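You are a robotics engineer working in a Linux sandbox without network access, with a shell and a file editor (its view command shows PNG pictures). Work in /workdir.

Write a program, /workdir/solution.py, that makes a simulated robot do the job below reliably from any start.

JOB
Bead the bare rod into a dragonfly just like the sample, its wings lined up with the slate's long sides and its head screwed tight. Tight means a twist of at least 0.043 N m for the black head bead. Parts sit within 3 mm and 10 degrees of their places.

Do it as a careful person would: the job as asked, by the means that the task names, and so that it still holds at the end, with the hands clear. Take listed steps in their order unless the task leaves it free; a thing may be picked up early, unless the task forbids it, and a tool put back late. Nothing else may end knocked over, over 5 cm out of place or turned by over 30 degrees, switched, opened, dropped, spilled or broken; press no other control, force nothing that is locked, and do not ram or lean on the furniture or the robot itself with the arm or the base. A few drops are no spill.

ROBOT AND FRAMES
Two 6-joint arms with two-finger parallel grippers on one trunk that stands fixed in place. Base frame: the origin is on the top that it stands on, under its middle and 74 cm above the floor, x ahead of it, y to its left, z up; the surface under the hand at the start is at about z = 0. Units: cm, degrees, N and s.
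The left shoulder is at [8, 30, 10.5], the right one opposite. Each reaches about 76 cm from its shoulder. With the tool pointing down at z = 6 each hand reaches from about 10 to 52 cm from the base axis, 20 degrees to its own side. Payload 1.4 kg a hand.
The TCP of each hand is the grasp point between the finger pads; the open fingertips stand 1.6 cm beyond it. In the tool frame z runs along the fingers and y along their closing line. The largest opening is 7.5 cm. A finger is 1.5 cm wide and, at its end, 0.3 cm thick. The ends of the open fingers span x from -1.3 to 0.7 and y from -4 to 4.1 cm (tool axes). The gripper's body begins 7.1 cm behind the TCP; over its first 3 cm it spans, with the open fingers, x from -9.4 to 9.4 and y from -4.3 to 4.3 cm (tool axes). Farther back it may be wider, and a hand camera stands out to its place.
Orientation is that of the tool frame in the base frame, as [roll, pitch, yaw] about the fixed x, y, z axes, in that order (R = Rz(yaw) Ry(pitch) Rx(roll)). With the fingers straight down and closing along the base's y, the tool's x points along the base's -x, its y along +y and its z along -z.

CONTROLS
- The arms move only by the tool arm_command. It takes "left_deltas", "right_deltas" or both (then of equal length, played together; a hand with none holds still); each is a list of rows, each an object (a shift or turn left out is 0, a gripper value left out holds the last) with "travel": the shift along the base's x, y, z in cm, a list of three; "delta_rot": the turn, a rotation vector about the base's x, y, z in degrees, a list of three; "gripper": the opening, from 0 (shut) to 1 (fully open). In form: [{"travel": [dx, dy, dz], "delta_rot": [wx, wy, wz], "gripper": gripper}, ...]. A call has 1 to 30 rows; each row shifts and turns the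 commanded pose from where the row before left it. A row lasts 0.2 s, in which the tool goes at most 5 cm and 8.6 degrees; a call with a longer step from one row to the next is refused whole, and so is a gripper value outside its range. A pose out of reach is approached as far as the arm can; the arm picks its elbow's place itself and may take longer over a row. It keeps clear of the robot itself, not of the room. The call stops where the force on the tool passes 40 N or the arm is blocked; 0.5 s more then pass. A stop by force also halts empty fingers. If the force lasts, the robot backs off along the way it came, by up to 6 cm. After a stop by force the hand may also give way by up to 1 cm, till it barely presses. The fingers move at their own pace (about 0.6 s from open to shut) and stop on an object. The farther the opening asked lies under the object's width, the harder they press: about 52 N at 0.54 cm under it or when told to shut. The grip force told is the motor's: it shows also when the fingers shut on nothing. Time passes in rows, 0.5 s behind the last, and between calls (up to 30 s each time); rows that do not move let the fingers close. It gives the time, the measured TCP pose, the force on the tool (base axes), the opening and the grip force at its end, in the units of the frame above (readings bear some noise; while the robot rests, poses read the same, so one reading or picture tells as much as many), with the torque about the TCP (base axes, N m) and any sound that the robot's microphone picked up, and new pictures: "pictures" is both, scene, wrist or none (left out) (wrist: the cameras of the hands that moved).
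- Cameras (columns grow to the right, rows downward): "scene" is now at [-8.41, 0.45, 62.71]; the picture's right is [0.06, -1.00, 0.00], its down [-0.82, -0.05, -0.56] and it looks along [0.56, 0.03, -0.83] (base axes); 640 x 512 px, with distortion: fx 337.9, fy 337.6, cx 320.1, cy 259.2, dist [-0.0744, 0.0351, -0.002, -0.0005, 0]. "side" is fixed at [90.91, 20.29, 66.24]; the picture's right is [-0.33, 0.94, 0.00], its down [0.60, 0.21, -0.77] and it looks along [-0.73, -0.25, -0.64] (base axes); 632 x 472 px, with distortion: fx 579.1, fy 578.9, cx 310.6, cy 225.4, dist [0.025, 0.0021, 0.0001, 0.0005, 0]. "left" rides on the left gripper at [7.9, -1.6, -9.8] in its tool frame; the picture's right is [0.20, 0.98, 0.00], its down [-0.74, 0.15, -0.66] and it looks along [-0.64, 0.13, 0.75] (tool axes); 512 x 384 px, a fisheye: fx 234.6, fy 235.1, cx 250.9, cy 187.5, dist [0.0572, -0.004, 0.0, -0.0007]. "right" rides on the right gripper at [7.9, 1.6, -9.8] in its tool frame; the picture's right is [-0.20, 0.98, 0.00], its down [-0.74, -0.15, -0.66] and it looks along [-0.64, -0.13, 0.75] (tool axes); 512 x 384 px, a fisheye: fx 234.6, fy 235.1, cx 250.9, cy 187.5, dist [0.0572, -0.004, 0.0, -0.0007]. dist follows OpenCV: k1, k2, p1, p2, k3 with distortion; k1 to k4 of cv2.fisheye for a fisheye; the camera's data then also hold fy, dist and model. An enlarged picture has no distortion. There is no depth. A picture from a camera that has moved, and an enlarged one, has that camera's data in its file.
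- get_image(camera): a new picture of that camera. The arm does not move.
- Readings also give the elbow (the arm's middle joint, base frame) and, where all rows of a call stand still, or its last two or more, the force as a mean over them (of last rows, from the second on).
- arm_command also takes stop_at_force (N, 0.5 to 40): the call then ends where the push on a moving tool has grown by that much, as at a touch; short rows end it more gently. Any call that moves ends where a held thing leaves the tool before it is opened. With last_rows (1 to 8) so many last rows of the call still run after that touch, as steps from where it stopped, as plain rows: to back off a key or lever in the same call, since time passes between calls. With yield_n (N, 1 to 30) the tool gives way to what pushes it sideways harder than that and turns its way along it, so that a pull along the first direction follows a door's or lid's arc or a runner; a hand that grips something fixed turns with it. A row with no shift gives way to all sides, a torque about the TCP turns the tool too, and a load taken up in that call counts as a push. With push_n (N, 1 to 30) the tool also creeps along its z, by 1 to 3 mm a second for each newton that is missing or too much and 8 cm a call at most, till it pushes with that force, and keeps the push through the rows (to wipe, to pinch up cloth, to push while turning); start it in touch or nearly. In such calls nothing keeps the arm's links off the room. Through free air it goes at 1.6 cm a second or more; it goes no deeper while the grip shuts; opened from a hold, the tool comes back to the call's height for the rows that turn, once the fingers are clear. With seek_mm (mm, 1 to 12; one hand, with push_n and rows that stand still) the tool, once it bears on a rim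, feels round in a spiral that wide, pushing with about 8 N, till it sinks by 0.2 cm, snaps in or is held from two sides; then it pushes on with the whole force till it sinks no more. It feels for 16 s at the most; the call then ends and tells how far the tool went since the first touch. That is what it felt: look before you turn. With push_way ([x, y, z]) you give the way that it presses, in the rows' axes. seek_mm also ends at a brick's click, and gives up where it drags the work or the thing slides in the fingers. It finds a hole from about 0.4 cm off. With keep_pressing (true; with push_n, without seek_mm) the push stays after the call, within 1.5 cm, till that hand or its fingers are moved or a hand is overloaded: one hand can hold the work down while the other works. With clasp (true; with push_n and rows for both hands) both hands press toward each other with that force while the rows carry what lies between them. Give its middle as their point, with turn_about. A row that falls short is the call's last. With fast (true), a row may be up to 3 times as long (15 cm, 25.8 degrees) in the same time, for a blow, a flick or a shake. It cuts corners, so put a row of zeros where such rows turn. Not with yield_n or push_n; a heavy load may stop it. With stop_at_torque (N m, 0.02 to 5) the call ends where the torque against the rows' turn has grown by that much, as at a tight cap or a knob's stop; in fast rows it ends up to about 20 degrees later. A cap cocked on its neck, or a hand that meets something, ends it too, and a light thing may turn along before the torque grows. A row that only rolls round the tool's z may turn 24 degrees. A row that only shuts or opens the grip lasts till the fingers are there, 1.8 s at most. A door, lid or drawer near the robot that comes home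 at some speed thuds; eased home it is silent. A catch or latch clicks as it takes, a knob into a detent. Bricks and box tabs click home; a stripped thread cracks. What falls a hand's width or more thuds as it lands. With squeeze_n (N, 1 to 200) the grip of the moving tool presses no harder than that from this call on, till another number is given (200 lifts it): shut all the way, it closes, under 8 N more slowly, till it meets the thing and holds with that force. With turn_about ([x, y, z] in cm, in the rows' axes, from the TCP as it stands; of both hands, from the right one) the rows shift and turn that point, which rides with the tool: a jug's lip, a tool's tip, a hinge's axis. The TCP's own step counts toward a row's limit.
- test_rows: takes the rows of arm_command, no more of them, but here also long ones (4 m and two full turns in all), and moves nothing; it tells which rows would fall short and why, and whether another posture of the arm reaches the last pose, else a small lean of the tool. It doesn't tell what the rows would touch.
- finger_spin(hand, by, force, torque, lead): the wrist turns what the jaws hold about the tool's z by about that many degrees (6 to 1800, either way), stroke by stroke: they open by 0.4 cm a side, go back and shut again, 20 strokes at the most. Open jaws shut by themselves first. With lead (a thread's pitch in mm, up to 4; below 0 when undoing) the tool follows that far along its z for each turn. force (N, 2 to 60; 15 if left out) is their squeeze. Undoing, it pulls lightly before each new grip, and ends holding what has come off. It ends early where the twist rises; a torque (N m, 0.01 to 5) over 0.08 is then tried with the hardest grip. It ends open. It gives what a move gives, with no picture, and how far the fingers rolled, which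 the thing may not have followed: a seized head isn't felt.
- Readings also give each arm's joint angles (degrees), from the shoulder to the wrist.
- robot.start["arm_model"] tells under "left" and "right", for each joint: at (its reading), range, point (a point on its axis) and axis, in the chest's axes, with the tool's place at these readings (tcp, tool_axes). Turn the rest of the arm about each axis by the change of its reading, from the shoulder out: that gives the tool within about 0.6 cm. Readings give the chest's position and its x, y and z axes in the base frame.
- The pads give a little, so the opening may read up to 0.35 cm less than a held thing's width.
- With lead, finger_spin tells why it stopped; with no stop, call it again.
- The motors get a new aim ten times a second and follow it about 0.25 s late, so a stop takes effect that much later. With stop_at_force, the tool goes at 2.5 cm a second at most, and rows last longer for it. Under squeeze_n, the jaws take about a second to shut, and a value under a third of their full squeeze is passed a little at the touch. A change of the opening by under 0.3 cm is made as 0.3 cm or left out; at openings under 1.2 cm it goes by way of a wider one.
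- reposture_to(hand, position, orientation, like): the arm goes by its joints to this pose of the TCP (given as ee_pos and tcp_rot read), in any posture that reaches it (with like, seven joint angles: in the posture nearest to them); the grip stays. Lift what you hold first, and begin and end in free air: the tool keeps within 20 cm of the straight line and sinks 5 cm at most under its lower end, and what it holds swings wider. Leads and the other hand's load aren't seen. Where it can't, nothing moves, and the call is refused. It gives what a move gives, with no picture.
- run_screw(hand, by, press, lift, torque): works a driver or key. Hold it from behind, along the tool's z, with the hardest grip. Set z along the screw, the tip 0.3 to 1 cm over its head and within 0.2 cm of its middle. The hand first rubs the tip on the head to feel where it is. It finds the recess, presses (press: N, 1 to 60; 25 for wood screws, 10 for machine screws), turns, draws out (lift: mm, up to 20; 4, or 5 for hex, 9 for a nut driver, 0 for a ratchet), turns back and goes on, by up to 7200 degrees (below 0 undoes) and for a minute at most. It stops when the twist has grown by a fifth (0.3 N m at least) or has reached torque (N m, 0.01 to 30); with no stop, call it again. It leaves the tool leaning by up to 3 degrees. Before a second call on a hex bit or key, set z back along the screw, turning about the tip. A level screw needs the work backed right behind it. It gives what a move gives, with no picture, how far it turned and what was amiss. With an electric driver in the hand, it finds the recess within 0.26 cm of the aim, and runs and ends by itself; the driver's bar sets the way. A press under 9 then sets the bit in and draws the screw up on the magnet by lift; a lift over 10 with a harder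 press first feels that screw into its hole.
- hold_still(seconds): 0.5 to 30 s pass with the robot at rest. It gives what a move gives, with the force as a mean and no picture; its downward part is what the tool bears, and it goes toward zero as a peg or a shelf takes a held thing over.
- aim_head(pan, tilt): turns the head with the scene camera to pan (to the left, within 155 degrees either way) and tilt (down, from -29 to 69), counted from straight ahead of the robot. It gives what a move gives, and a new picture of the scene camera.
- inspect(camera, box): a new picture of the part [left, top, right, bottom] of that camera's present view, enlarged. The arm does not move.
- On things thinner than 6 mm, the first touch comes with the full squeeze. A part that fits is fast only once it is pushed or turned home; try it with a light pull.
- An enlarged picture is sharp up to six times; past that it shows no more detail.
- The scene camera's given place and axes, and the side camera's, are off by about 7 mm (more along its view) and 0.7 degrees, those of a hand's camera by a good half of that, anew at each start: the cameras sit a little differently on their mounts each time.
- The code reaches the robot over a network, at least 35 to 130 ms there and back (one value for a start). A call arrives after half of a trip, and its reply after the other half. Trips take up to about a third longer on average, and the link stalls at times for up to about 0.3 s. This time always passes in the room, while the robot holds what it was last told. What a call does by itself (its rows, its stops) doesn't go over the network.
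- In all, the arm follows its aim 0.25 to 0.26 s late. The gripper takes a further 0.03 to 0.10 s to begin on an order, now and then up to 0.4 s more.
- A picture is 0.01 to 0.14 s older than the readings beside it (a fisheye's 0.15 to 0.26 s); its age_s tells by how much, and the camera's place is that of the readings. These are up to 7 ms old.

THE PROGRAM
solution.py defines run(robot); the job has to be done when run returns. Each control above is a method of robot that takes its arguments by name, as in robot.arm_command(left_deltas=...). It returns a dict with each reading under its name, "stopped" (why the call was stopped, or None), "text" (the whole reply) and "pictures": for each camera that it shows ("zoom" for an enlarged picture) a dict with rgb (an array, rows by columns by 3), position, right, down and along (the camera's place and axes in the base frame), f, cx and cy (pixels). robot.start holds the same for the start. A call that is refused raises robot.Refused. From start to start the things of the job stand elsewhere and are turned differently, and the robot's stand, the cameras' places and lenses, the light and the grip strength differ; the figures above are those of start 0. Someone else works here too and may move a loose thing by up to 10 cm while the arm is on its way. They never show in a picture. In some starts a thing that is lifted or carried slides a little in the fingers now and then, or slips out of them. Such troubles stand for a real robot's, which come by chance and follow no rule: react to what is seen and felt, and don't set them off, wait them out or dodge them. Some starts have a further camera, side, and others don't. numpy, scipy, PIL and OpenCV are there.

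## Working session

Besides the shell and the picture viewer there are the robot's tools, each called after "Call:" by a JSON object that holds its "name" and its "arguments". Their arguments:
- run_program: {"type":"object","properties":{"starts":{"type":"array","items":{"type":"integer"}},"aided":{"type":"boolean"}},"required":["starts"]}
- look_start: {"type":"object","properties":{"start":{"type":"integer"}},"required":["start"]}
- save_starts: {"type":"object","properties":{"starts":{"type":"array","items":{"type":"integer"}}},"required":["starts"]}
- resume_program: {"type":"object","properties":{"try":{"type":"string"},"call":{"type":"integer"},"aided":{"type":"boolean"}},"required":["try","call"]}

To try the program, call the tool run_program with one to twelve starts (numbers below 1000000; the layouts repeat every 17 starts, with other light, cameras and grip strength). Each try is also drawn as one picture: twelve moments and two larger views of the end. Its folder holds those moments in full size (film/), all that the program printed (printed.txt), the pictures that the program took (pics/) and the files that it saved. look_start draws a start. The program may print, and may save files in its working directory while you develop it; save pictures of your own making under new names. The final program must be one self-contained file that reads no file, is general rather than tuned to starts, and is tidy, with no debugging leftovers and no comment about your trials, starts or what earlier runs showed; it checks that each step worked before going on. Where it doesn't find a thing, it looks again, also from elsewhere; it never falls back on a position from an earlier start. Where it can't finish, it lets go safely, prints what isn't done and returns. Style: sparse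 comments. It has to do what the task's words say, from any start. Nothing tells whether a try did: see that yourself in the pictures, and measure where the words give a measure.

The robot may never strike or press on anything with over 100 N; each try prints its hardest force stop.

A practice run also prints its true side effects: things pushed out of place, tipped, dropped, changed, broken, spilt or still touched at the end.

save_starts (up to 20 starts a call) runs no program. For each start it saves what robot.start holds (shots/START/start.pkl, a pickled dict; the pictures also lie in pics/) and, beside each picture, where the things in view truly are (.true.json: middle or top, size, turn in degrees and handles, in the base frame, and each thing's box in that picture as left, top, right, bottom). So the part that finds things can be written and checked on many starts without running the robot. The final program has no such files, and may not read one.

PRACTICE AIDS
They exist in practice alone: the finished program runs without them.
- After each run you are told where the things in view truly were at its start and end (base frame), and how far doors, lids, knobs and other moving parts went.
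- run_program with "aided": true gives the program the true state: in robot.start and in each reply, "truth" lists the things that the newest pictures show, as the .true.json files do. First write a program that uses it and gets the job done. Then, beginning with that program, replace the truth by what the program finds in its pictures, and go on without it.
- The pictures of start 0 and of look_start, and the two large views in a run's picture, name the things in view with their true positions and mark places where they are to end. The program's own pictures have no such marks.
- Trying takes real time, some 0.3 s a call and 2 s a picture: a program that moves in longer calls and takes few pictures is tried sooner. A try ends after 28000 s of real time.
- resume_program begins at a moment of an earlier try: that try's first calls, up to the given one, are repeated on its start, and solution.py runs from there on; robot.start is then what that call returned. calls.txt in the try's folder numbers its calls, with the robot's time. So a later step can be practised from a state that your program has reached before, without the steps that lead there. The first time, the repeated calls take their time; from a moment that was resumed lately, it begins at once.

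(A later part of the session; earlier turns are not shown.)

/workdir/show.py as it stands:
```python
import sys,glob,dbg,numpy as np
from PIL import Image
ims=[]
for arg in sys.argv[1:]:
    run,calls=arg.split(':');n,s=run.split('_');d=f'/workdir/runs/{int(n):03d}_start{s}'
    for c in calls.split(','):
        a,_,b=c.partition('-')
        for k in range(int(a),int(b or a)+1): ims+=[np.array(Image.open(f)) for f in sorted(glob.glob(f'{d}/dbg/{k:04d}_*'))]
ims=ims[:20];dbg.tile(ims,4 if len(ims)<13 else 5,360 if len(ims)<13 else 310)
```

```bash
cd /workdir && for s in 53 54 64 67 55 51 59; do echo == $s; grep -n -i "setback\|finished\|Not done" runs/033_start$s/printed.txt | head -20; ls runs/033_start$s | head -12 | tr '\n' ' '; echo; done; cat exp/trace.py | head -120
```

```text
== 53
1:Setback: the gold bead is not where it was.
2:Setback: the fingers have lost the gold bead.
3:The dragonfly is finished.
calls.txt ck_224.pkl ck_257.pkl ck_294.pkl ck_324.pkl ck_357.pkl ck_384.pkl ck_522.pkl ck_556.pkl ck_600.pkl ck_653.pkl ck_692.pkl 
== 54
1:Setback: the white wings is not where it was.
2:Setback: the fingers have lost the white wings.
3:Setback: the black head bead did not go on the rod.
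4:The dragonfly is finished.
calls.txt ck_103.pkl ck_142.pkl ck_185.pkl ck_222.pkl ck_259.pkl ck_296.pkl ck_336.pkl ck_373.pkl ck_448.pkl ck_483.pkl ck_56.pkl 
== 64
1:Setback: the blue bead is not where it was.
2:Setback: the stand is not where it was.
3:The dragonfly is finished.
calls.txt ck_149.pkl ck_193.pkl ck_250.pkl ck_284.pkl ck_316.pkl ck_359.pkl ck_389.pkl ck_421.pkl ck_461.pkl ck_495.pkl ck_527.pkl 
== 67
1:Setback: the right arm was held up: stopped in row 3 (right hand): the force on the tool passed its limit at 40 N (the readings are from after the stop); the commanded pose is now the measured one.
2:Setback: the right arm was held up: stopped in row 3 (right hand): the force on the tool passed its limit at 40 N (the readings are from after the stop); the commanded pose is now the measured one.
3:The dragonfly is finished.
calls.txt ck_133.pkl ck_242.pkl ck_274.pkl ck_303.pkl ck_333.pkl ck_365.pkl ck_395.pkl ck_430.pkl ck_473.pkl ck_509.pkl ck_558.pkl 
== 55
1:Setback: the right arm was held up: stopped in row 4 (right hand): the force on the tool passed its limit at 40 N (the readings are from after the stop); the commanded pose is now the measured one.
2:Setback: the right arm was held up: out of reach.
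3:The dragonfly is finished.
calls.txt ck_118.pkl ck_179.pkl ck_278.pkl ck_309.pkl ck_355.pkl ck_391.pkl ck_434.pkl ck_482.pkl ck_516.pkl ck_553.pkl ck_58.pkl 
== 51
1:The dragonfly is finished.
calls.txt ck_127.pkl ck_161.pkl ck_202.pkl ck_243.pkl ck_281.pkl ck_317.pkl ck_350.pkl ck_379.pkl ck_410.pkl ck_440.pkl ck_59.pkl 
== 59
1:The dragonfly is finished.
calls.txt ck_120.pkl ck_151.pkl ck_196.pkl ck_228.pkl ck_266.pkl ck_304.pkl ck_340.pkl ck_401.pkl ck_450.pkl ck_509.pkl ck_543.pkl 
import sys,os,pickle,time,functools
sys.path.insert(0,'/workdir')
import dbg
from PIL import Image
os.makedirs('dbg',exist_ok=True)
_n=[0];_T=[0,0];_log=open('log.txt','w',buffering=1);_truth={};_B=[None]
def log(*a): print(f'{_T[0]:.0f}#{_T[1]}',*a,file=_log)
def _fmt(x):
    if isinstance(x,Arm):return x.name[0].upper()
    if isinstance(x,Shape):return x.name
    if isinstance(x,Pose):return f'{x.p}z{x.R[:,2]}x{bearing(x.R[:,0]):.0f}'
    if isinstance(x,Part):return f'{x.shape.name}{_fmt(x.pose)}s{x.score:.2f}'
    if isinstance(x,Grasp):return f'G({x.cost:.1f} {x.arm.name[0]} {x.part.shape.name} az{bearing(x.pose.R[:,1])-90:.0f} t{np.degrees(np.arctan2(-x.pose.R[2,0],-x.pose.R[2,2])):.0f} sl{90-angle(x.pose.R[:,1],Z):.0f} w{x.opening:.1f})'
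    if isinstance(x,Slide):return f'D({x.cost:.1f} {x.arm.name[0]} {_fmt(x.pose)} {x.shift})'
    if isinstance(x,(Bench,View)):return ''
    if isinstance(x,dict):return _fmt(list(x.items()))
    if isinstance(x,float):return f'{x:.2f}'
    if isinstance(x,(tuple,list)):return ' '.join(map(_fmt,x))
    return str(x)
def _trace(name,after=None):
    f=globals().get(name)
    if not f:return
    def g(*a,**k):
        try:r=f(*a,**k)
        except Setback as e: log(name,_fmt(a),'!!',e);raise
        log(name,_fmt(a),'->',_fmt(r),after(*a) if after else '');return r
    globals()[name]=g
def _pic(name):
    f=globals()[name]
    def g(view,shape,guess,*a):
        pose,score=f(view,shape,guess,*a)
        if getattr(view,'call',None):
            _n[0]+=1;hidden=a[3] if len(a)>3 else None;gp=getattr(guess,'p',guess)
            im=dbg.draw(view,[view.pixels(outline(view,shape,pose,hidden)[0]),view.pixels(gp)],f'#{view.call} {sys._getframe(1).f_code.co_name} {shape.name} {score:.2f} d{norm(pose.p-view.pose.p):.1f}\n{pose.p-gp} {pose.R[:,2]}',flip=view.pose.R[2,1]>0,size=400)
            Image.fromarray(im).save(f'dbg/{view.call:04d}_{_n[0]:03d}_{shape.name}.jpg',quality=88)
            pickle.dump((name,view.call,(view.pose.p,view.pose.R),shape.name+'*'*(bool(shape.blades) and shape.whole is shape),shape.height,(gp,getattr(guess,'R',None)),a[:3],getattr(hidden,'args',None),(pose.p,pose.R),score,sys._getframe(1).f_code.co_name),open('fits.pkl','ab'))
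        return pose,score
    globals()[name]=g
_pic('locate');_pic('identify')
_enl=enlarge
def enlarge(*a):
    v=_enl(*a);v.call=_T[1]
    if sys._getframe(1).f_code.co_name!='mosaic':pickle.dump((cv2.imencode('.jpg',(v.rgb[...,::-1]*255+.5).astype(np.uint8),[1,95,cv2.IMWRITE_JPEG_SAMPLING_FACTOR,cv2.IMWRITE_JPEG_SAMPLING_FACTOR_444])[1],v.f,v.centre,v.pose.p,v.pose.R,_truth.get('t')),open(f'dbg/raw{v.call}.pkl','wb'))
    return v
_cov=Arm.cover
def _cover(self,m,c):
    h=_cov(self,m,c);h.args=(self.tool.p,self.tool.R,self.width,m,c);return h
Arm.cover=_cover
def _true(*names): return 'TRUE '+' | '.join(f"{t['name'].split()[0]} {t['centre']} y{t['yaw']} t{t['tilt']}" for t in _truth.get('t',[]) if any(n in t['name'] for n in names)) if _truth else ''
for _f in 'choose_grasp set_down touch_down slide_on'.split():_trace(_f)
_trace('examine',lambda a,p:_true(p.shape.name))
_trace('close_in',lambda a,s,t,w:f'corner {a.tool.out(CORNER)} miss {a.tool.out(CORNER)-w.out(CORNER)-t.p} err {a.errors.round(1)}')
_trace('look_at_load',lambda a:f'{_fmt(a.load)} w{a.width}')
_trace('find_tip',lambda b,a:a.rod_offset)
_trace('measure_gap',lambda b,a:f'ax{(a.tool@a.load.pose).R[:2,2]} '+_true(a.load.shape.name,'stand'))
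_trace('shows_threaded',lambda b,a:_true(b.order[b.done].name,'stand','wing'))
def _save(bench):
    class P(pickle.Pickler):
        def persistent_id(s,o):
            if isinstance(o,_Robot):return 'robot'
            if isinstance(o,np.ndarray) and o.size>1e5:return 'None'
            if isinstance(o,type) and globals().get(o.__name__) is o and o.__name__ in('Bench','Arm','Pose','Part','Chain','View','Shape'):return o.__name__
            if isinstance(o,Shape) and SHAPES.get(o.name) is o:return 'SHAPES["%s"]'%o.name
            if o is PIN or o is POST:return o.name.upper()
    P(open(f'ck_{_T[1]}.pkl','wb')).dump(bench);log('SAVED',bench.done)
def _load(f,robot):
    class U(pickle.Unpickler):
        def persistent_load(s,i):return eval(i,globals(),{'robot':robot})
    _B[0]=U(open(f,'rb')).load();_T[1]=int(f.split('_')[-1][:-4]);return _B[0]
_trace('add_part',lambda b:_save(b))
_trace('slide_closer',lambda b,d:_true(d.part.shape.name))
_rd=Arm.read
def _read(s,r):_rd(s,r);s.force=np.array(r[s.name+'_wrist_force'])
Arm.read=_read
def _meth(cls,name,after):
    f=getattr(cls,name)
    def g(self,*a,**k):
        r=f(self,*a,**k);log(name,_fmt(a),'->',_fmt(r),after(self));return r
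    setattr(cls,name,g)
_meth(Screwing,'stroke',lambda s:f'{s.middles[-1]} ph{s.phase%(360/22):.1f} T{s.bench.turned:.0f} f{s.bench.other(s.arm).force} '+_true('head','stand','wing'))
_trace('get_acquainted',lambda b:str([(''.join(s.name[:2] for s in o),round(f,2)) for o,f in b.readings])+str([a.errors for a in b.arms]))
_sk=Arm.sink
def _sink(s,d,b=0):
    z=s.tool.out(CORNER)[2];_sk(s,d,b);log('sink',s.name[0],f'{d:.2f} b{b:.2f} got {z-s.tool.out(CORNER)[2]:.2f} r{s.distance_of(s.tool.p):.0f}',sys._getframe(1).f_code.co_name)
Arm.sink=_sink
_trace('comb');_trace('hold_slate',lambda b,a,p:f'{b.stand.into(a.tool.out(CORNER))} {a.force}');_trace('wing_errors',lambda b:_fmt(b.stand)+_true('wing','stand'))
_trace('screw_tight',lambda b:_save(b))
_pl=Arm.play;_P=[0]
def _play(self,P,*a,**k):
    _P[0]=np.array(P);a0=self.aim.copy()
    try:return _pl(self,P,*a,**k)
    finally:print(f'{_T[0]:.0f}#{_T[1]}',self.name[0],'/'.join(sys._getframe(i).f_code.co_name for i in(3,2,1)),'q',self.q,'q-aim',(self.q-self.aim).round(1),'c',self.tool.out(CORNER),'w',self.width,'f',self.force.round(),'dm',(self.told.p-self.nominal.pose(self.q).p).round(2),file=_mv)
_mv=open('moves.txt','w',buffering=1);np.set_printoptions(linewidth=200)
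Arm.play=_play
_mo=mosaic
def mosaic(*a):
    v=_mo(*a);pickle.dump((cv2.imencode('.jpg',(v.rgb[...,::-1]*255+.5).astype(np.uint8),[1,95,cv2.IMWRITE_JPEG_SAMPLING_FACTOR,cv2.IMWRITE_JPEG_SAMPLING_FACTOR_444])[1],v.f,v.centre,v.pose.p,v.pose.R,_truth.get('t')),open(f'dbg/raw{_T[1]}.pkl','wb'));return v
_sv=Bench.survey
def _survey(self):
    _B[0]=self;_sv(self);log('survey',_fmt(self.board),_fmt(self.stand),[s.name[:2] for s in self.order],' '.join(f'{p.shape.name}{p.pose.p.round(1)}t{angle(p.pose.R[:,2],Z):.0f}s{p.score:.1f}' for p in self.parts))
Bench.survey=_survey
class _Robot:
    def __init__(s,r):s.r=r;s.start=r.start;s.Refused=r.Refused
    def __getattr__(s,n):
        def f(**k):
            r=getattr(s.r,n)(**k);_T[1]+=1;_T[0]=r.get('time_s',_T[0])
            if r.get('truth') and r.get('pictures'):_truth['t']=r['truth']
            for l in r['text'].split('\n'):
                if 'leant' in l or 'slid' in l or 'slip' in l or 'touch' in l:log('TEXT',l[:150])
            if 'heard:' in r['text']:log('HEARD',r['text'].partition('heard:')[2].partition('\n')[0][:80])
            if 'out of reach' in r['text']:log('REACH',[l for l in r['text'].split('\n') if 'reach' in l],[r.get(h+'_joint angles') for h in('left','right')],_P[0].round().tolist())
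            if r.get('stopped'):log('STOP',r['stopped'][:120],[(r.get(h+'_joint angles'),r.get(h+'_elbow'),r.get(h+'_wrist_force')) for h in('left','right')],_P[0].round().tolist()[:14])
            return r
        return f
_run=run
def run(robot):
    _run(_Robot(robot));log('end');print('time',_T,'done',_B[0].done)
```

```bash
cd /workdir && for s in 67 55; do echo == $s; grep -n -B5 -A3 "STOP\|REACH" runs/033_start$s/log.txt | cut -c1-900; done
```

```text
== 67
53-282#144 sink r 0.89 b-0.15 got 0.39 r29 sink_to
54-284#145 sink r 0.51 b0.00 got -0.01 r29 sink_to
55-285#146 sink r 0.52 b0.15 got -0.00 r29 sink_to
56-286#147 sink r 0.52 b0.30 got -0.02 r29 sink_to
57-288#149 sink r -0.90 b0.00 got -1.25 r29 close_in
58:298#153 STOP stopped in row 3 (right hand): the force on the tool passed its limit at 40 N (the readings are from after the stop); th [([37.9, 12.7, 0.0, 71.3, 61.5, 98.9, 15.7], [12.2, 25.19, 36.29], [0.0, 0.7, -0.1]), ([38.0, -9.6, 0.0, 144.9, 16.8, 58.3, -41.8], [4.08, -31.5, 36.5], [-1.2, -1.8, 1.1])] [[38.0, -8.0, 145.0, 17.0, 58.0, -42.0], [38.0, -8.0, 145.0, 17.0, 58.0, -42.0], [38.0, -8.0, 145.0, 17.0, 58.0, -42.0], [38.0, -9.0, 145.0, 17.0, 58.0, -42.0]]
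59-298#153 close_in R green [23.87 -7.07  0.6 ]z[-0. -0.  1.]x-0 [ 0.01 -0.71  1.16]z[-0.01  0.69 -0.72]x-89 !! the right arm was held up: stopped in row 3 (right hand): the force on the tool passed its limit at 40 N (the readings are from after the stop); the commanded pose is now the measured one
60-298#153 add_part  !! the right arm was held up: stopped in row 3 (right hand): the force on the tool passed its limit at 40 N (the readings are from after the stop); the commanded pose is now the measured one
61-311#169 survey [40.58  7.32  1.  ]z[0. 0. 1.]x-3 [40.38  6.3   2.8 ]z[0. 0. 1.]x-3 ['pu', 'bl', 'gr', 'bl', 'gr', 'or', 'go', 'pi', 'te', 'wh', 'go', 'he'] pink[31.2  9.4  2.9]t0s1.4 blue[24.4  7.9  1.7]t0s1.2 yellow[57.   3.9  1.7]t0s1.2 gold[48.9  9.3  1.5]t0s1.2 red[24.7  0.2  1.7]t0s1.2 green[38.5 -1.   1.6]t0s1.2 gold[64.  -1.9  1.6]t0s1.2 orange[38.7 13.7  1.6]t0s1.2 teal[32.8 -3.7  1.7]t0s1.2 green[23.8 -7.1  0.6]t0s1.1 head[61.2 -8.   1.8]t0s1.1 white[24.2 17.8  2.8]t0s1.0
62-311#169 choose_grasp  green[38.48 -1.    1.64]z[-0. -0.  1.]x0s1.21 -> G(0.6 r green az51 t40 sl0 w3.2) 
63-311#169 choose_grasp  green[23.84 -7.14  0.62]z[ 0. -0.  1.]x-0s1.14 -> G(1.3 r green az88 t40 sl0 w3.2) 
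64-326#172 examine R green[23.84 -7.14  0.62]z[ 0. -0.  1.]x-0s1.14 -> [23.75 -7.06  0.61]z[0.02 0.02 1.  ]x0 TRUE green [23.2, -7.3, 0.7] y92.0 t0 | green [37.9, -1.2, 1.7] y-42.0 t0
65:334#176 STOP stopped in row 3 (right hand): the force on the tool passed its limit at 40 N (the readings are from after the stop); th [([-13.0, -52.9, 0.0, 113.6, 67.6, 88.0, 0.8], [-12.6, 25.69, 26.4], [-0.1, 0.5, 0.1]), ([40.3, -8.7, 0.0, 142.8, 19.8, 63.4, -38.7], [4.52, -31.3, 36.6], [-0.5, -0.4, 2.0])] [[40.0, -8.0, 143.0, 20.0, 63.0, -39.0], [40.0, -8.0, 143.0, 20.0, 63.0, -39.0], [40.0, -8.0, 143.0, 20.0, 63.0, -39.0], [40.0, -9.0, 143.0, 20.0, 63.0, -39.0]]
66-334#176 close_in R green [23.79 -7.11  0.59]z[-0. -0.  1.]x1 [-0.02 -0.63  1.2 ]z[ 0.02  0.64 -0.77]x-92 !! the right arm was held up: stopped in row 3 (right hand): the force on the tool passed its limit at 40 N (the readings are from after the stop); the commanded pose is now the measured one
67-334#176 add_part  !! the right arm was held up: stopped in row 3 (right hand): the force on the tool passed its limit at 40 N (the readings are from after the stop); the commanded pose is now the measured one
68-344#191 survey [40.58  7.31  1.  ]z[0. 0. 1.]x-3 [40.38  6.29  2.8 ]z[0. 0. 1.]x-3 ['pu', 'bl', 'gr', 'bl', 'gr', 'or', 'go', 'pi', 'te', 'wh', 'go', 'he'] pink[31.2  9.4  2.9]t0s1.4 blue[24.4  7.9  1.6]t0s1.2 yellow[57.   3.9  1.7]t0s1.2 green[38.5 -1.   1.6]t0s1.2 gold[48.9  9.3  1.5]t0s1.2 gold[64.  -1.9  1.6]t0s1.2 orange[38.7 13.7  1.6]t0s1.2 red[24.7  0.1  1.6]t0s1.2 teal[32.8 -3.7  1.7]t0s1.2 green[23.8 -7.1  0.6]t0s1.1 head[61.2 -8.   1.8]t0s1.1 white[24.2 17.8  2.8]t0s1.0
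== 55
88-318#194 sink r 1.01 b0.00 got 0.13 r66 sink_to
89-319#196 sink r -1.50 b0.00 got -1.22 r66 close_in
90-323#199 sink r 1.06 b-0.15 got -0.16 r65 sink_to
91-324#200 sink r 1.22 b0.00 got -0.03 r65 sink_to
92-326#201 sink r 1.25 b0.15 got -0.95 r66 sink_to
93:327#202 STOP stopped in row 4 (right hand): the force on the tool passed its limit at 40 N (the readings are from after the stop); th [([39.1, 12.1, 0.0, 73.4, 53.5, 101.2, 12.6], [11.8, 25.28, 36.29], [-0.2, 0.0, -0.7]), ([25.4, 66.3, 0.0, 33.0, 36.0, 77.5, -9.5], [29.58, -18.8, 21.08], [3.5, 1.2, 1.1])] [[25.0, 68.0, 34.0, 36.0, 78.0, -10.0], [25.0, 68.0, 34.0, 36.0, 78.0, -10.0], [25.0, 68.0, 34.0, 36.0, 78.0, -10.0], [25.0, 66.0, 34.0, 36.0, 78.0, -10.0]]
94-327#202 close_in R green [63.45  0.28  1.54]z[ 0. -0.  1.]x0 [-0.53 -0.47  1.16]z[ 0.52  0.46 -0.72]x-138 !! the right arm was held up: stopped in row 4 (right hand): the force on the tool passed its limit at 40 N (the readings are from after the stop); the commanded pose is now the measured one
95-327#202 add_part  !! the right arm was held up: stopped in row 4 (right hand): the force on the tool passed its limit at 40 N (the readings are from after the stop); the commanded pose is now the measured one
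96-339#218 survey [42.59  5.45  1.  ]z[0. 0. 1.]x2 [42.46  4.43  2.8 ]z[0. 0. 1.]x2 ['pu', 'bl', 'gr', 'bl', 'gr', 'or', 'go', 'pi', 'te', 'wh', 'go', 'he'] green[63.6  0.   1.6]t0s1.2 red[27.4 -3.1  1.7]t0s1.2 yellow[59.2  3.5  1.7]t0s1.2 gold[ 49.4 -11.6   0.3]t0s1.2 orange[32.6 22.7  0.7]t0s1.2 gold[34.7  2.5  1.4]t0s1.2 pink[22.8  6.8  2.8]t0s1.2 teal[42.7 -7.   1.7]t0s1.2 head[52.7 -3.1  2.4]t0s1.1 white[25.4 14.4  2.8]t0s1.0
--
145-481#309 shows_threaded  R -> True TRUE slate [42.2, 4.5, 9.5] y2.0 t0 | orange [42.2, 4.4, 10.7] y7.0 t180 | pink [22.4, 6.8, 2.2] y20.0 t0 | white [24.8, 14.4, 3.5] y2.0 t0
146-481#309 SAVED 6
147-481#309 add_part  -> None None
148-481#309 choose_grasp  gold[ 49.42 -11.63   0.34]z[ 0. -0.  1.]x-0s1.22 -> G(0.2 r gold az20 t44 sl0 w3.5) 
149-481#309 choose_grasp  gold[34.68  2.48  1.37]z[0. 0. 1.]x-0s1.20 -> G(1.0 r gold az21 t44 sl0 w3.5) 
150:485#310 REACH ['right hand out of reach, approached as far as the arm can: row 11 (row 11: the arm would meet the other arm; short by 0.6 cm and 0.0 degrees)'] [[38.8, 13.1, 0.0, 71.3, 55.0, 100.4, 11.1], [55.7, 7.4, 0.0, 117.2, 17.6, 111.6, 29.0]] [[35.0, -8.0, 103.0, 42.0, 77.0, -9.0], [37.0, -8.0, 105.0, 41.0, 81.0, -5.0], [41.0, -7.0, 107.0, 38.0, 86.0, 1.0], [44.0, -7.0, 110.0, 36.0, 92.0, 7.0], [47.0, -6.0, 112.0, 34.0, 97.0, 13.0], [51.0, -6.0, 115.0, 32.0, 103.0, 19.0], [54.0, -5.0, 118.0, 30.0, 109.0, 25.0], [57.0, -4.0, 120.0, 27.0, 114.0, 31.0], [56.0, 2.0, 118.0, 21.0, 112.0, 29.0], [56.0, 7.0, 117.0, 17.0, 112.0, 29.0], [55.0, 9.0, 117.0, 15.0, 112.0, 29.0], [55.0, 9.0, 117.0, 15.0, 112.0, 29.0], [55.0, 9.0, 117.0, 15.0, 112.0, 29.0], [56.0, 8.0, 117.0, 16.0, 113.0, 29.0]]
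151-485#310 add_part  !! the right arm was held up: out of reach
152-494#325 survey [42.58  5.47  1.  ]z[0. 0. 1.]x2 [42.46  4.45  2.8 ]z[0. 0. 1.]x2 ['pu', 'bl', 'gr', 'bl', 'gr', 'or', 'go', 'pi', 'te', 'wh', 'go', 'he'] red[27.4 -3.1  1.7]t0s1.2 gold[ 49.4 -11.6   0.3]t0s1.2 yellow[59.2  3.5  1.7]t0s1.2 gold[34.7  2.5  1.4]t0s1.2 pink[22.8  6.8  2.8]t0s1.2 teal[42.7 -7.   1.7]t0s1.2 head[52.7 -3.1  2.4]t0s1.1 white[25.4 14.5  2.8]t0s1.0
153-494#325 choose_grasp  gold[ 49.41 -11.6    0.35]z[ 0. -0.  1.]x-0s1.22 -> G(0.3 r gold az32 t40 sl0 w3.5) 
```

```bash
cd /workdir && awk -F'[# ]' '$2>=138 && $2<=153 || $2>=170 && $2<=177|| $2>=192 && $2<=215' runs/033_start67/moves.txt | cut -c1-220; sed -n 48,57p runs/033_start67/log.txt | cut -c1-250;  sed -n 69,84p runs/033_start67/log.txt | cut -c1-250; echo; awk -F'[# ]' '$2>=180 && $2<=203' runs/033_start55/moves.txt | cut -c1-220;  sed -n 78,92p runs/033_start55/log.txt | cut -c1-250
```

```text
272#139 r close_in/settle/_play q [ 37.8 -11.4 144.5  16.8  58.1 -42.3] q-aim [ 0.1 -0.7 -0.1 -0.1  0.  -0.1] c [24.31 -6.57  1.24] w 3.16 f [ 1. -1.  0.] dm [-0.02 -0.01 -0.06]
276#140 r close_in/settle/_play q [ 37.6 -10.9 144.6  17.3  58.1 -42.3] q-aim [-0.1 -0.2 -0.   0.4  0.  -0.1] c [24.13 -6.83  0.9 ] w 3.16 f [-2. -0. -0.] dm [-0.01 -0.01 -0.03]
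280#142 r close_in/settle/_play q [ 38.2 -10.5 144.5  16.4  58.2 -41.7] q-aim [ 0.1 -0.1 -0.  -0.1 -0.1  0.1] c [24.14 -6.46  0.87] w 3.16 f [-1. -1.  0.] dm [-0.01 -0.02 -0.07]
282#144 r _sink/sink/_play q [ 38.2  -9.5 144.3  16.6  58.2 -41.7] q-aim [ 0.  -0.9 -0.2  0.2  0.   0. ] c [24.02 -6.53  0.48] w 3.13 f [-4. -4.  6.] dm [-0.04 -0.02 -0.06]
284#145 r _sink/sink/_play q [ 37.9  -9.3 144.1  16.9  57.9 -41.7] q-aim [-0.3 -0.9 -0.2  0.3 -0.3  0. ] c [24.04 -6.54  0.49] w 3.13 f [-4. -3.  4.] dm [-0.04  0.02 -0.05]
285#146 r _sink/sink/_play q [ 37.8  -9.1 144.1  16.9  57.4 -41.7] q-aim [-0.1 -0.9  0.   0.  -0.5  0. ] c [24.   -6.51  0.49] w 3.13 f [-3. -4.  4.] dm [ 0.02  0.01 -0.01]
286#147 r _sink/sink/_play q [ 37.3  -8.8 143.9  17.   56.5 -41.7] q-aim [-0.5 -0.8 -0.2  0.1 -0.9  0. ] c [23.98 -6.5   0.51] w 3.13 f [-3. -5.  6.] dm [-0.02 -0.01 -0.04]
288#149 r _sink/sink/_play q [ 37.2 -11.4 144.   16.9  56.4 -41.6] q-aim [-0.1 -0.7  0.1 -0.1 -0.1  0.1] c [24.34 -6.25  1.76] w 3.16 f [-1. -1.  2.] dm [0.01 0.01 0.01]
292#150 r close_in/settle/_play q [ 37.9 -10.6 145.2  16.5  58.1 -42. ] q-aim [-0.1  0.1  0.4 -0.1 -0.1 -0.1] c [23.88 -6.79  0.57] w 3.16 f [-1. -1. -1.] dm [-0.03 -0.01 -0.02]
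297#151 r close_in/settle/_play q [ 38.  -10.8 144.9  16.7  58.3 -41.8] q-aim [ 0.  -0.1  0.1  0.1  0.1  0.1] c [23.99 -6.71  0.8 ] w 3.16 f [-1. -0. -1.] dm [-0.02 -0.    0.  ]
298#153 r _sink/sink/_play q [ 38.   -9.6 144.9  16.8  58.3 -41.8] q-aim [0. 0. 0. 0. 0. 0.] c [23.83 -6.82  0.21] w 3.16 f [-1. -2.  1.] dm [ 0.02  0.03 -0.02]
326#170 r travel/follow/_play q [ 40.2 -10.9 135.8  29.8  63.7 -39.2] q-aim [ 0.   1.4 -0.7  0.5  0.5 -0.2] c [24.27 -7.05  3.24] w 3.16 f [ 3. -0.  0.] dm [ 0.01 -0.03 -0.04]
329#173 r glide/follow/_play q [ 40.1 -12.3 142.3  20.9  63.5 -38.6] q-aim [-0.1 -0.8 -0.2  0.2  0.2  0. ] c [24.26 -7.03  1.72] w 3.16 f [-1. -0.  1.] dm [0.02 0.01 0.01]
333#174 r close_in/settle/_play q [ 40.2 -11.3 142.9  19.7  63.4 -38.7] q-aim [-0.  -0.2 -0.1 -0.1  0.1 -0.1] c [24.15 -6.97  1.09] w 3.16 f [-2.  0.  1.] dm [-0.01  0.04 -0.02]
334#176 r _sink/sink/_play q [ 40.3  -8.7 142.8  19.8  63.4 -38.7] q-aim [0. 0. 0. 0. 0. 0.] c [23.77 -7.26 -0.11] w 3.16 f [-0. -0.  2.] dm [-0.03 -0.01 -0.04]
337#177 r glide/follow/_play q [ 36.7 -16.2 138.7  33.1  62.1 -42.4] q-aim [ 0.1 -0.6  0.4 -0.   0.3  0. ] c [23.64 -9.29  3.69] w 3.16 f [-3. -1.  0.] dm [-0.    0.03 -0.03]
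358#192 r travel/follow/_play q [ 36.7 -14.3 141.8  22.5  56.9 -39.1] q-aim [ 0.2  0.8 -0.1 -0.1  0.1 -0. ] c [24.03 -6.87  3.27] w 3.16 f [ 2.  1. -0.] dm [-0.03  0.   -0.04]
361#195 r glide/follow/_play q [ 36.5 -13.3 147.2  14.1  56.9 -39. ] q-aim [ 0.1  0.3 -0.4  0.6  0.2  0.1] c [24.09 -7.01  1.25] w 3.16 f [ 1.  2. -1.] dm [ 0.02 -0.02 -0.01]
365#197 r close_in/settle/_play q [ 36.4 -12.9 147.8  12.1  56.8 -39.2] q-aim [-0.2 -0.5  0.   0.1 -0.  -0.3] c [24.37 -6.81  1.08] w 3.16 f [-0. -1. -1.] dm [-0.01  0.01 -0.04]
367#199 r _sink/sink/_play q [ 36.4 -10.5 147.8  12.2  56.8 -39.2] q-aim [0.  0.  0.  0.1 0.  0. ] c [24.04 -7.07  0.  ] w 3.16 f [-1. -1.  1.] dm [0.03 0.01 0.01]
369#201 r _sink/sink/_play q [ 36.4 -13.4 147.8  12.1  56.7 -39.1] q-aim [ 0.  -0.9  0.  -0.1 -0.1  0.1] c [24.41 -6.75  1.34] w 3.16 f [-1. -0.  1.] dm [ 0.   -0.   -0.03]
373#202 r close_in/settle/_play q [ 37.6 -11.5 147.2  11.1  57.  -37.5] q-aim [-0.2 -0.4 -0.1  0.6 -0.6  0.2] c [24.17 -6.13  0.91] w 3.16 f [-0. -1.  0.] dm [-0.04  0.02 -0.06]
378#204 r close_in/settle/_play q [ 37.4 -11.8 147.7  11.1  57.2 -38.3] q-aim [ 0.1  0.2 -0.1 -0.1 -0.  -0.1] c [24.17 -6.38  0.78] w 3.16 f [-0. -1.  0.] dm [-0.03  0.02 -0.04]
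379#206 r _sink/sink/_play q [ 37.3 -11.  147.4  11.5  57.  -38.4] q-aim [-0.1 -0.9 -0.3  0.4 -0.2 -0.1] c [24.12 -6.47  0.5 ] w 3.16 f [-4. -5.  5.] dm [-0.   -0.01 -0.05]
381#207 r _sink/sink/_play q [ 37.3 -10.9 147.4  11.5  57.  -38.4] q-aim [ 0. -1.  0.  0.  0.  0.] c [24.13 -6.47  0.51] w 3.16 f [-4. -4.  4.] dm [0.02 0.   0.01]
382#208 r _sink/sink/_play q [ 37.1 -10.7 147.2  11.7  56.7 -38.4] q-aim [-0.2 -0.9 -0.2  0.2 -0.3  0. ] c [24.14 -6.47  0.51] w 3.13 f [-4. -5.  6.] dm [ 0.02  0.   -0.01]
383#209 r _sink/sink/_play q [ 36.8 -10.5 147.   11.8  56.1 -38.4] q-aim [-0.3 -0.9 -0.2  0.1 -0.6  0. ] c [24.12 -6.45  0.52] w 3.13 f [-2. -3.  5.] dm [-0.03 -0.02 -0.06]
385#211 r _sink/sink/_play q [ 36.6 -13.  147.1  11.7  56.  -38.3] q-aim [-0.2 -0.6  0.1 -0.1 -0.1  0.1] c [24.51 -6.24  1.75] w 3.16 f [-3. -1.  1.] dm [0.01 0.01 0.01]
390#212 r close_in/settle/_play q [ 37.3 -12.8 148.   11.2  57.3 -38.4] q-aim [ 0.2 -0.5  0.  -0.2  0.2  0. ] c [24.25 -6.45  1.09] w 3.16 f [-2. -1.  0.] dm [ 0.03  0.04 -0.  ]
394#213 r close_in/settle/_play q [ 37.1 -12.2 148.1  11.2  57.2 -38.4] q-aim [-0.   0.1  0.1 -0.2  0.1  0. ] c [24.16 -6.64  0.75] w 3.16 f [-3. -1.  0.] dm [ 0. -0. -0.]
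395#215 r _sink/sink/_play q [ 37.  -11.  148.   11.2  56.8 -38.4] q-aim [-0.1 -0.5 -0.1  0.  -0.4  0. ] c [23.99 -6.67  0.3 ] w 3.16 f [-2. -3.  4.] dm [0.01 0.01 0.  ]
259#133 SAVED 2
259#133 add_part  -> None None
259#133 choose_grasp  green[38.46 -0.95  1.64]z[-0. -0.  1.]x0s1.21 -> G(0.5 r green az42 t44 sl0 w3.2) 
259#133 choose_grasp  green[23.83 -7.08  0.63]z[ 0. -0.  1.]x-0s1.16 -> G(1.4 r green az-269 t44 sl0 w3.2) 
264#136 examine R green[23.83 -7.08  0.63]z[ 0. -0.  1.]x-0s1.16 -> [23.94 -7.1   0.68]z[0.02 0.02 1.  ]x0 TRUE green [23.2, -7.3, 0.7] y92.0 t0 | green [37.9, -1.2, 1.7] y-42.0 t0
282#144 sink r 0.89 b-0.15 got 0.39 r29 sink_to
284#145 sink r 0.51 b0.00 got -0.01 r29 sink_to
285#146 sink r 0.52 b0.15 got -0.00 r29 sink_to
286#147 sink r 0.52 b0.30 got -0.02 r29 sink_to
288#149 sink r -0.90 b0.00 got -1.25 r29 close_in
344#191 choose_grasp  green[38.48 -1.01  1.64]z[-0. -0.  1.]x0s1.22 -> G(2.0 l green az17 t35 sl0 w3.2) 
344#191 choose_grasp  green[23.84 -7.15  0.63]z[ 0. -0.  1.]x-0s1.15 -> G(2.4 r green az88 t47 sl0 w3.2) 
358#194 examine R green[23.84 -7.15  0.63]z[ 0. -0.  1.]x-0s1.15 -> [23.83 -7.06  0.6 ]z[0.02 0.02 1.  ]x-0 TRUE green [23.2, -7.3, 0.7] y92.0 t0 | green [37.9, -1.2, 1.7] y-42.0 t0
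367#199 sink r 1.12 b-0.15 got 1.08 r29 sink_to
369#201 sink r -0.90 b0.00 got -1.34 r29 close_in
379#206 sink r 0.80 b-0.15 got 0.27 r29 sink_to
381#207 sink r 0.52 b0.00 got -0.01 r29 sink_to
382#208 sink r 0.53 b0.15 got 0.00 r29 sink_to
383#209 sink r 0.53 b0.30 got -0.01 r29 sink_to
385#211 sink r -0.90 b0.00 got -1.23 r29 close_in
395#215 sink r 0.79 b-0.15 got 0.45 r29 sink_to
397#216 sink r 0.34 b0.00 got -0.00 r29 sink_to
398#217 sink r 0.34 b0.15 got 0.00 r29 sink_to
400#218 sink r 0.34 b0.30 got -0.02 r29 sink_to
400#219 close_in R green [23.83 -7.09  0.59]z[-0. -0.  1.]x-0 [-0.02 -0.77  1.12]z[ 0.02  0.73 -0.68]x-92 -> [23.87 -6.78  0.46]z[-0. -0.  1.]x-0 corner [23.96 -6.62  0.32] miss [0.13 0.54 0.21] err [-0.7  0.3 -0.1 -2.7 -2.2 -2.6 -0.4  0.1 -0.1]
406#223 look_at_load R -> None green[ 0.77 -0.    1.26]z[-0.75  0.01 -0.67]x-91s1.00 w1.39

298#180 r travel/follow/_play q [24.4 55.2 45.3 36.1 77.2 -9.9] q-aim [0.  0.1 0.1 0.  0.1 0.2] c [62.11 -0.65  4.54] w 3.28 f [-4. -2. -1.] dm [0.01 0.03 0.02]
300#183 r glide/follow/_play q [24.9 60.9 39.1 35.1 77.3 -9.7] q-aim [-0.1  0.4 -0.9  0.5 -0.1 -0.1] c [63.71  0.3   2.93] w 3.28 f [-0.  0.  0.] dm [ 0.01  0.02 -0.04]
305#186 r close_in/settle/_play q [25.3 62.1 39.5 34.6 77.6 -9.2] q-aim [ 0.1  0.4  0.9 -0.2 -0.   0.2] c [63.43  0.55  1.49] w 3.28 f [-2. -1. -0.] dm [ 0.03 -0.03 -0.03]
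309#187 r close_in/settle/_play q [25.3 61.9 37.7 35.4 77.5 -9.5] q-aim [ 0.1  0.2 -0.9  0.6 -0.1 -0.1] c [63.8   0.79  2.81] w 3.28 f [-5. -2. -2.] dm [0.06 0.03 0.04]
311#189 r _sink/sink/_play q [25.3 61.9 36.7 35.7 77.5 -9.5] q-aim [ 0.  -1.1 -1.   0.3  0.   0. ] c [63.92  0.87  3.32] w 3.28 f [-10.  -5.  -1.] dm [-0.02  0.03 -0.06]
312#190 r _sink/sink/_play q [25.2 63.7 35.7 36.1 77.5 -9.5] q-aim [-0.1  0.2 -1.   0.4  0.   0. ] c [63.94  0.8   1.95] w 3.28 f [-3. -2. -1.] dm [-0.01  0.07 -0.04]
314#191 r _sink/sink/_play q [25.2 64.3 34.3 36.3 77.5 -9.5] q-aim [ 0.   0.2 -1.4  0.2  0.   0. ] c [64.25  0.88  2.22] w 3.28 f [-7. -3.  0.] dm [ 0.01  0.01 -0.03]
315#192 r _sink/sink/_play q [25.2 65.8 33.2 36.5 77.5 -9.5] q-aim [ 0.   0.9 -1.1  0.2  0.   0. ] c [64.33  0.95  1.31] w 3.28 f [7. 2. 1.] dm [0.02 0.04 0.02]
316#193 r _sink/sink/_play q [25.2 65.6 31.3 37.2 77.5 -9.5] q-aim [ 0.   0.  -1.9  0.7  0.   0. ] c [64.7   1.06  2.56] w 3.28 f [4. 2. 2.] dm [ 0.02 -0.02 -0.1 ]
318#194 r _sink/sink/_play q [25.2 65.6 31.6 37.1 77.5 -9.5] q-aim [ 0.  -0.9  0.3 -0.1  0.   0. ] c [64.62  1.1   2.43] w 3.28 f [-4. -1. -0.] dm [-0.    0.05 -0.04]
319#196 r _sink/sink/_play q [25.2 65.5 29.9 37.4 77.5 -9.5] q-aim [ 0.   1.2 -1.7  0.3  0.   0. ] c [65.06  1.26  3.65] w 3.28 f [7. 4. 0.] dm [ 0.03  0.01 -0.04]
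321#197 r glide/follow/_play q [25.1 63.1 37.4 35.4 77.5 -9.5] q-aim [ 0.   1.1 -0.1 -0.3  0.   0. ] c [63.76  0.57  1.62] w 3.28 f [9. 4. 1.] dm [-0.02  0.05 -0.04]
323#199 r _sink/sink/_play q [25.2 63.6 36.3 35.5 77.5 -9.5] q-aim [ 0.1 -0.5 -1.1  0.1  0.   0. ] c [64.    0.71  1.77] w 3.28 f [-3. -1.  1.] dm [ 0.02 -0.04 -0.07]
324#200 r _sink/sink/_play q [25.3 63.9 35.9 35.2 77.5 -9.5] q-aim [ 0.1 -0.8 -0.4 -0.3  0.   0. ] c [64.14  0.93  1.81] w 3.28 f [-5. -3. -1.] dm [ 0.03 -0.01 -0.05]
326#201 r _sink/sink/_play q [25.4 64.3 33.9 35.5 77.5 -9.5] q-aim [ 0.1 -0.7 -2.   0.3  0.   0. ] c [64.56  1.29  2.76] w 3.28 f [-9. -5. -1.] dm [0.03 0.02 0.03]
327#202 r _sink/sink/_play q [25.4 66.3 33.  36.  77.5 -9.5] q-aim [0. 0. 0. 0. 0. 0.] c [64.41  1.16  0.96] w 3.28 f [4. 1. 1.] dm [ 0.04 -0.03 -0.05]
329#203 r glide/follow/_play q [ 24.8  57.8  42.9  36.   77.  -10.1] q-aim [ 0.1  0.7  0.4  0.2  0.  -0.1] c [62.54 -0.29  3.53] w 3.28 f [ 3.  2. -1.] dm [0.01 0.04 0.01]
292#179 shows_threaded  R -> True TRUE slate [42.2, 4.5, 9.5] y2.0 t0 | blue [42.2, 4.5, 7.9] y71.0 t0 | blue [42.2, 4.5, 5.1] y-99.0 t0 | pink [22.4, 6.8, 2.2] y20.0 t0 | white [24.8, 14.4, 3.5] y2.0 t0
292#179 SAVED 4
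292#179 add_part  -> None None
292#179 choose_grasp  green[63.56  0.09  1.64]z[-0.  0.  1.]x0s1.25 -> G(0.3 r green az42 t44 sl0 w3.2) 
298#182 examine R green[63.56  0.09  1.64]z[-0.  0.  1.]x0s1.25 -> [63.37  0.63  1.44]z[0.   0.02 1.  ]x0 TRUE green [42.2, 4.5, 6.5] y120.0 t0 | green [63.1, 0.1, 1.7] y-98.0 t0
311#189 sink r 1.25 b-0.15 got -0.51 r65 sink_to
312#190 sink r 1.77 b0.00 got 1.37 r65 sink_to
314#191 sink r 0.40 b0.15 got -0.27 r65 sink_to
315#192 sink r 0.67 b0.30 got 0.90 r65 sink_to
316#193 sink r -0.24 b0.15 got -1.24 r66 sink_to
318#194 sink r 1.01 b0.00 got 0.13 r66 sink_to
319#196 sink r -1.50 b0.00 got -1.22 r66 close_in
323#199 sink r 1.06 b-0.15 got -0.16 r65 sink_to
324#200 sink r 1.22 b0.00 got -0.03 r65 sink_to
326#201 sink r 1.25 b0.15 got -0.95 r66 sink_to
```

```bash
cd /workdir && rm -f v/m.png; python show.py 33_67:138-176 33_55:182-202; ls v/m.png
```

```text
v/m.png
```

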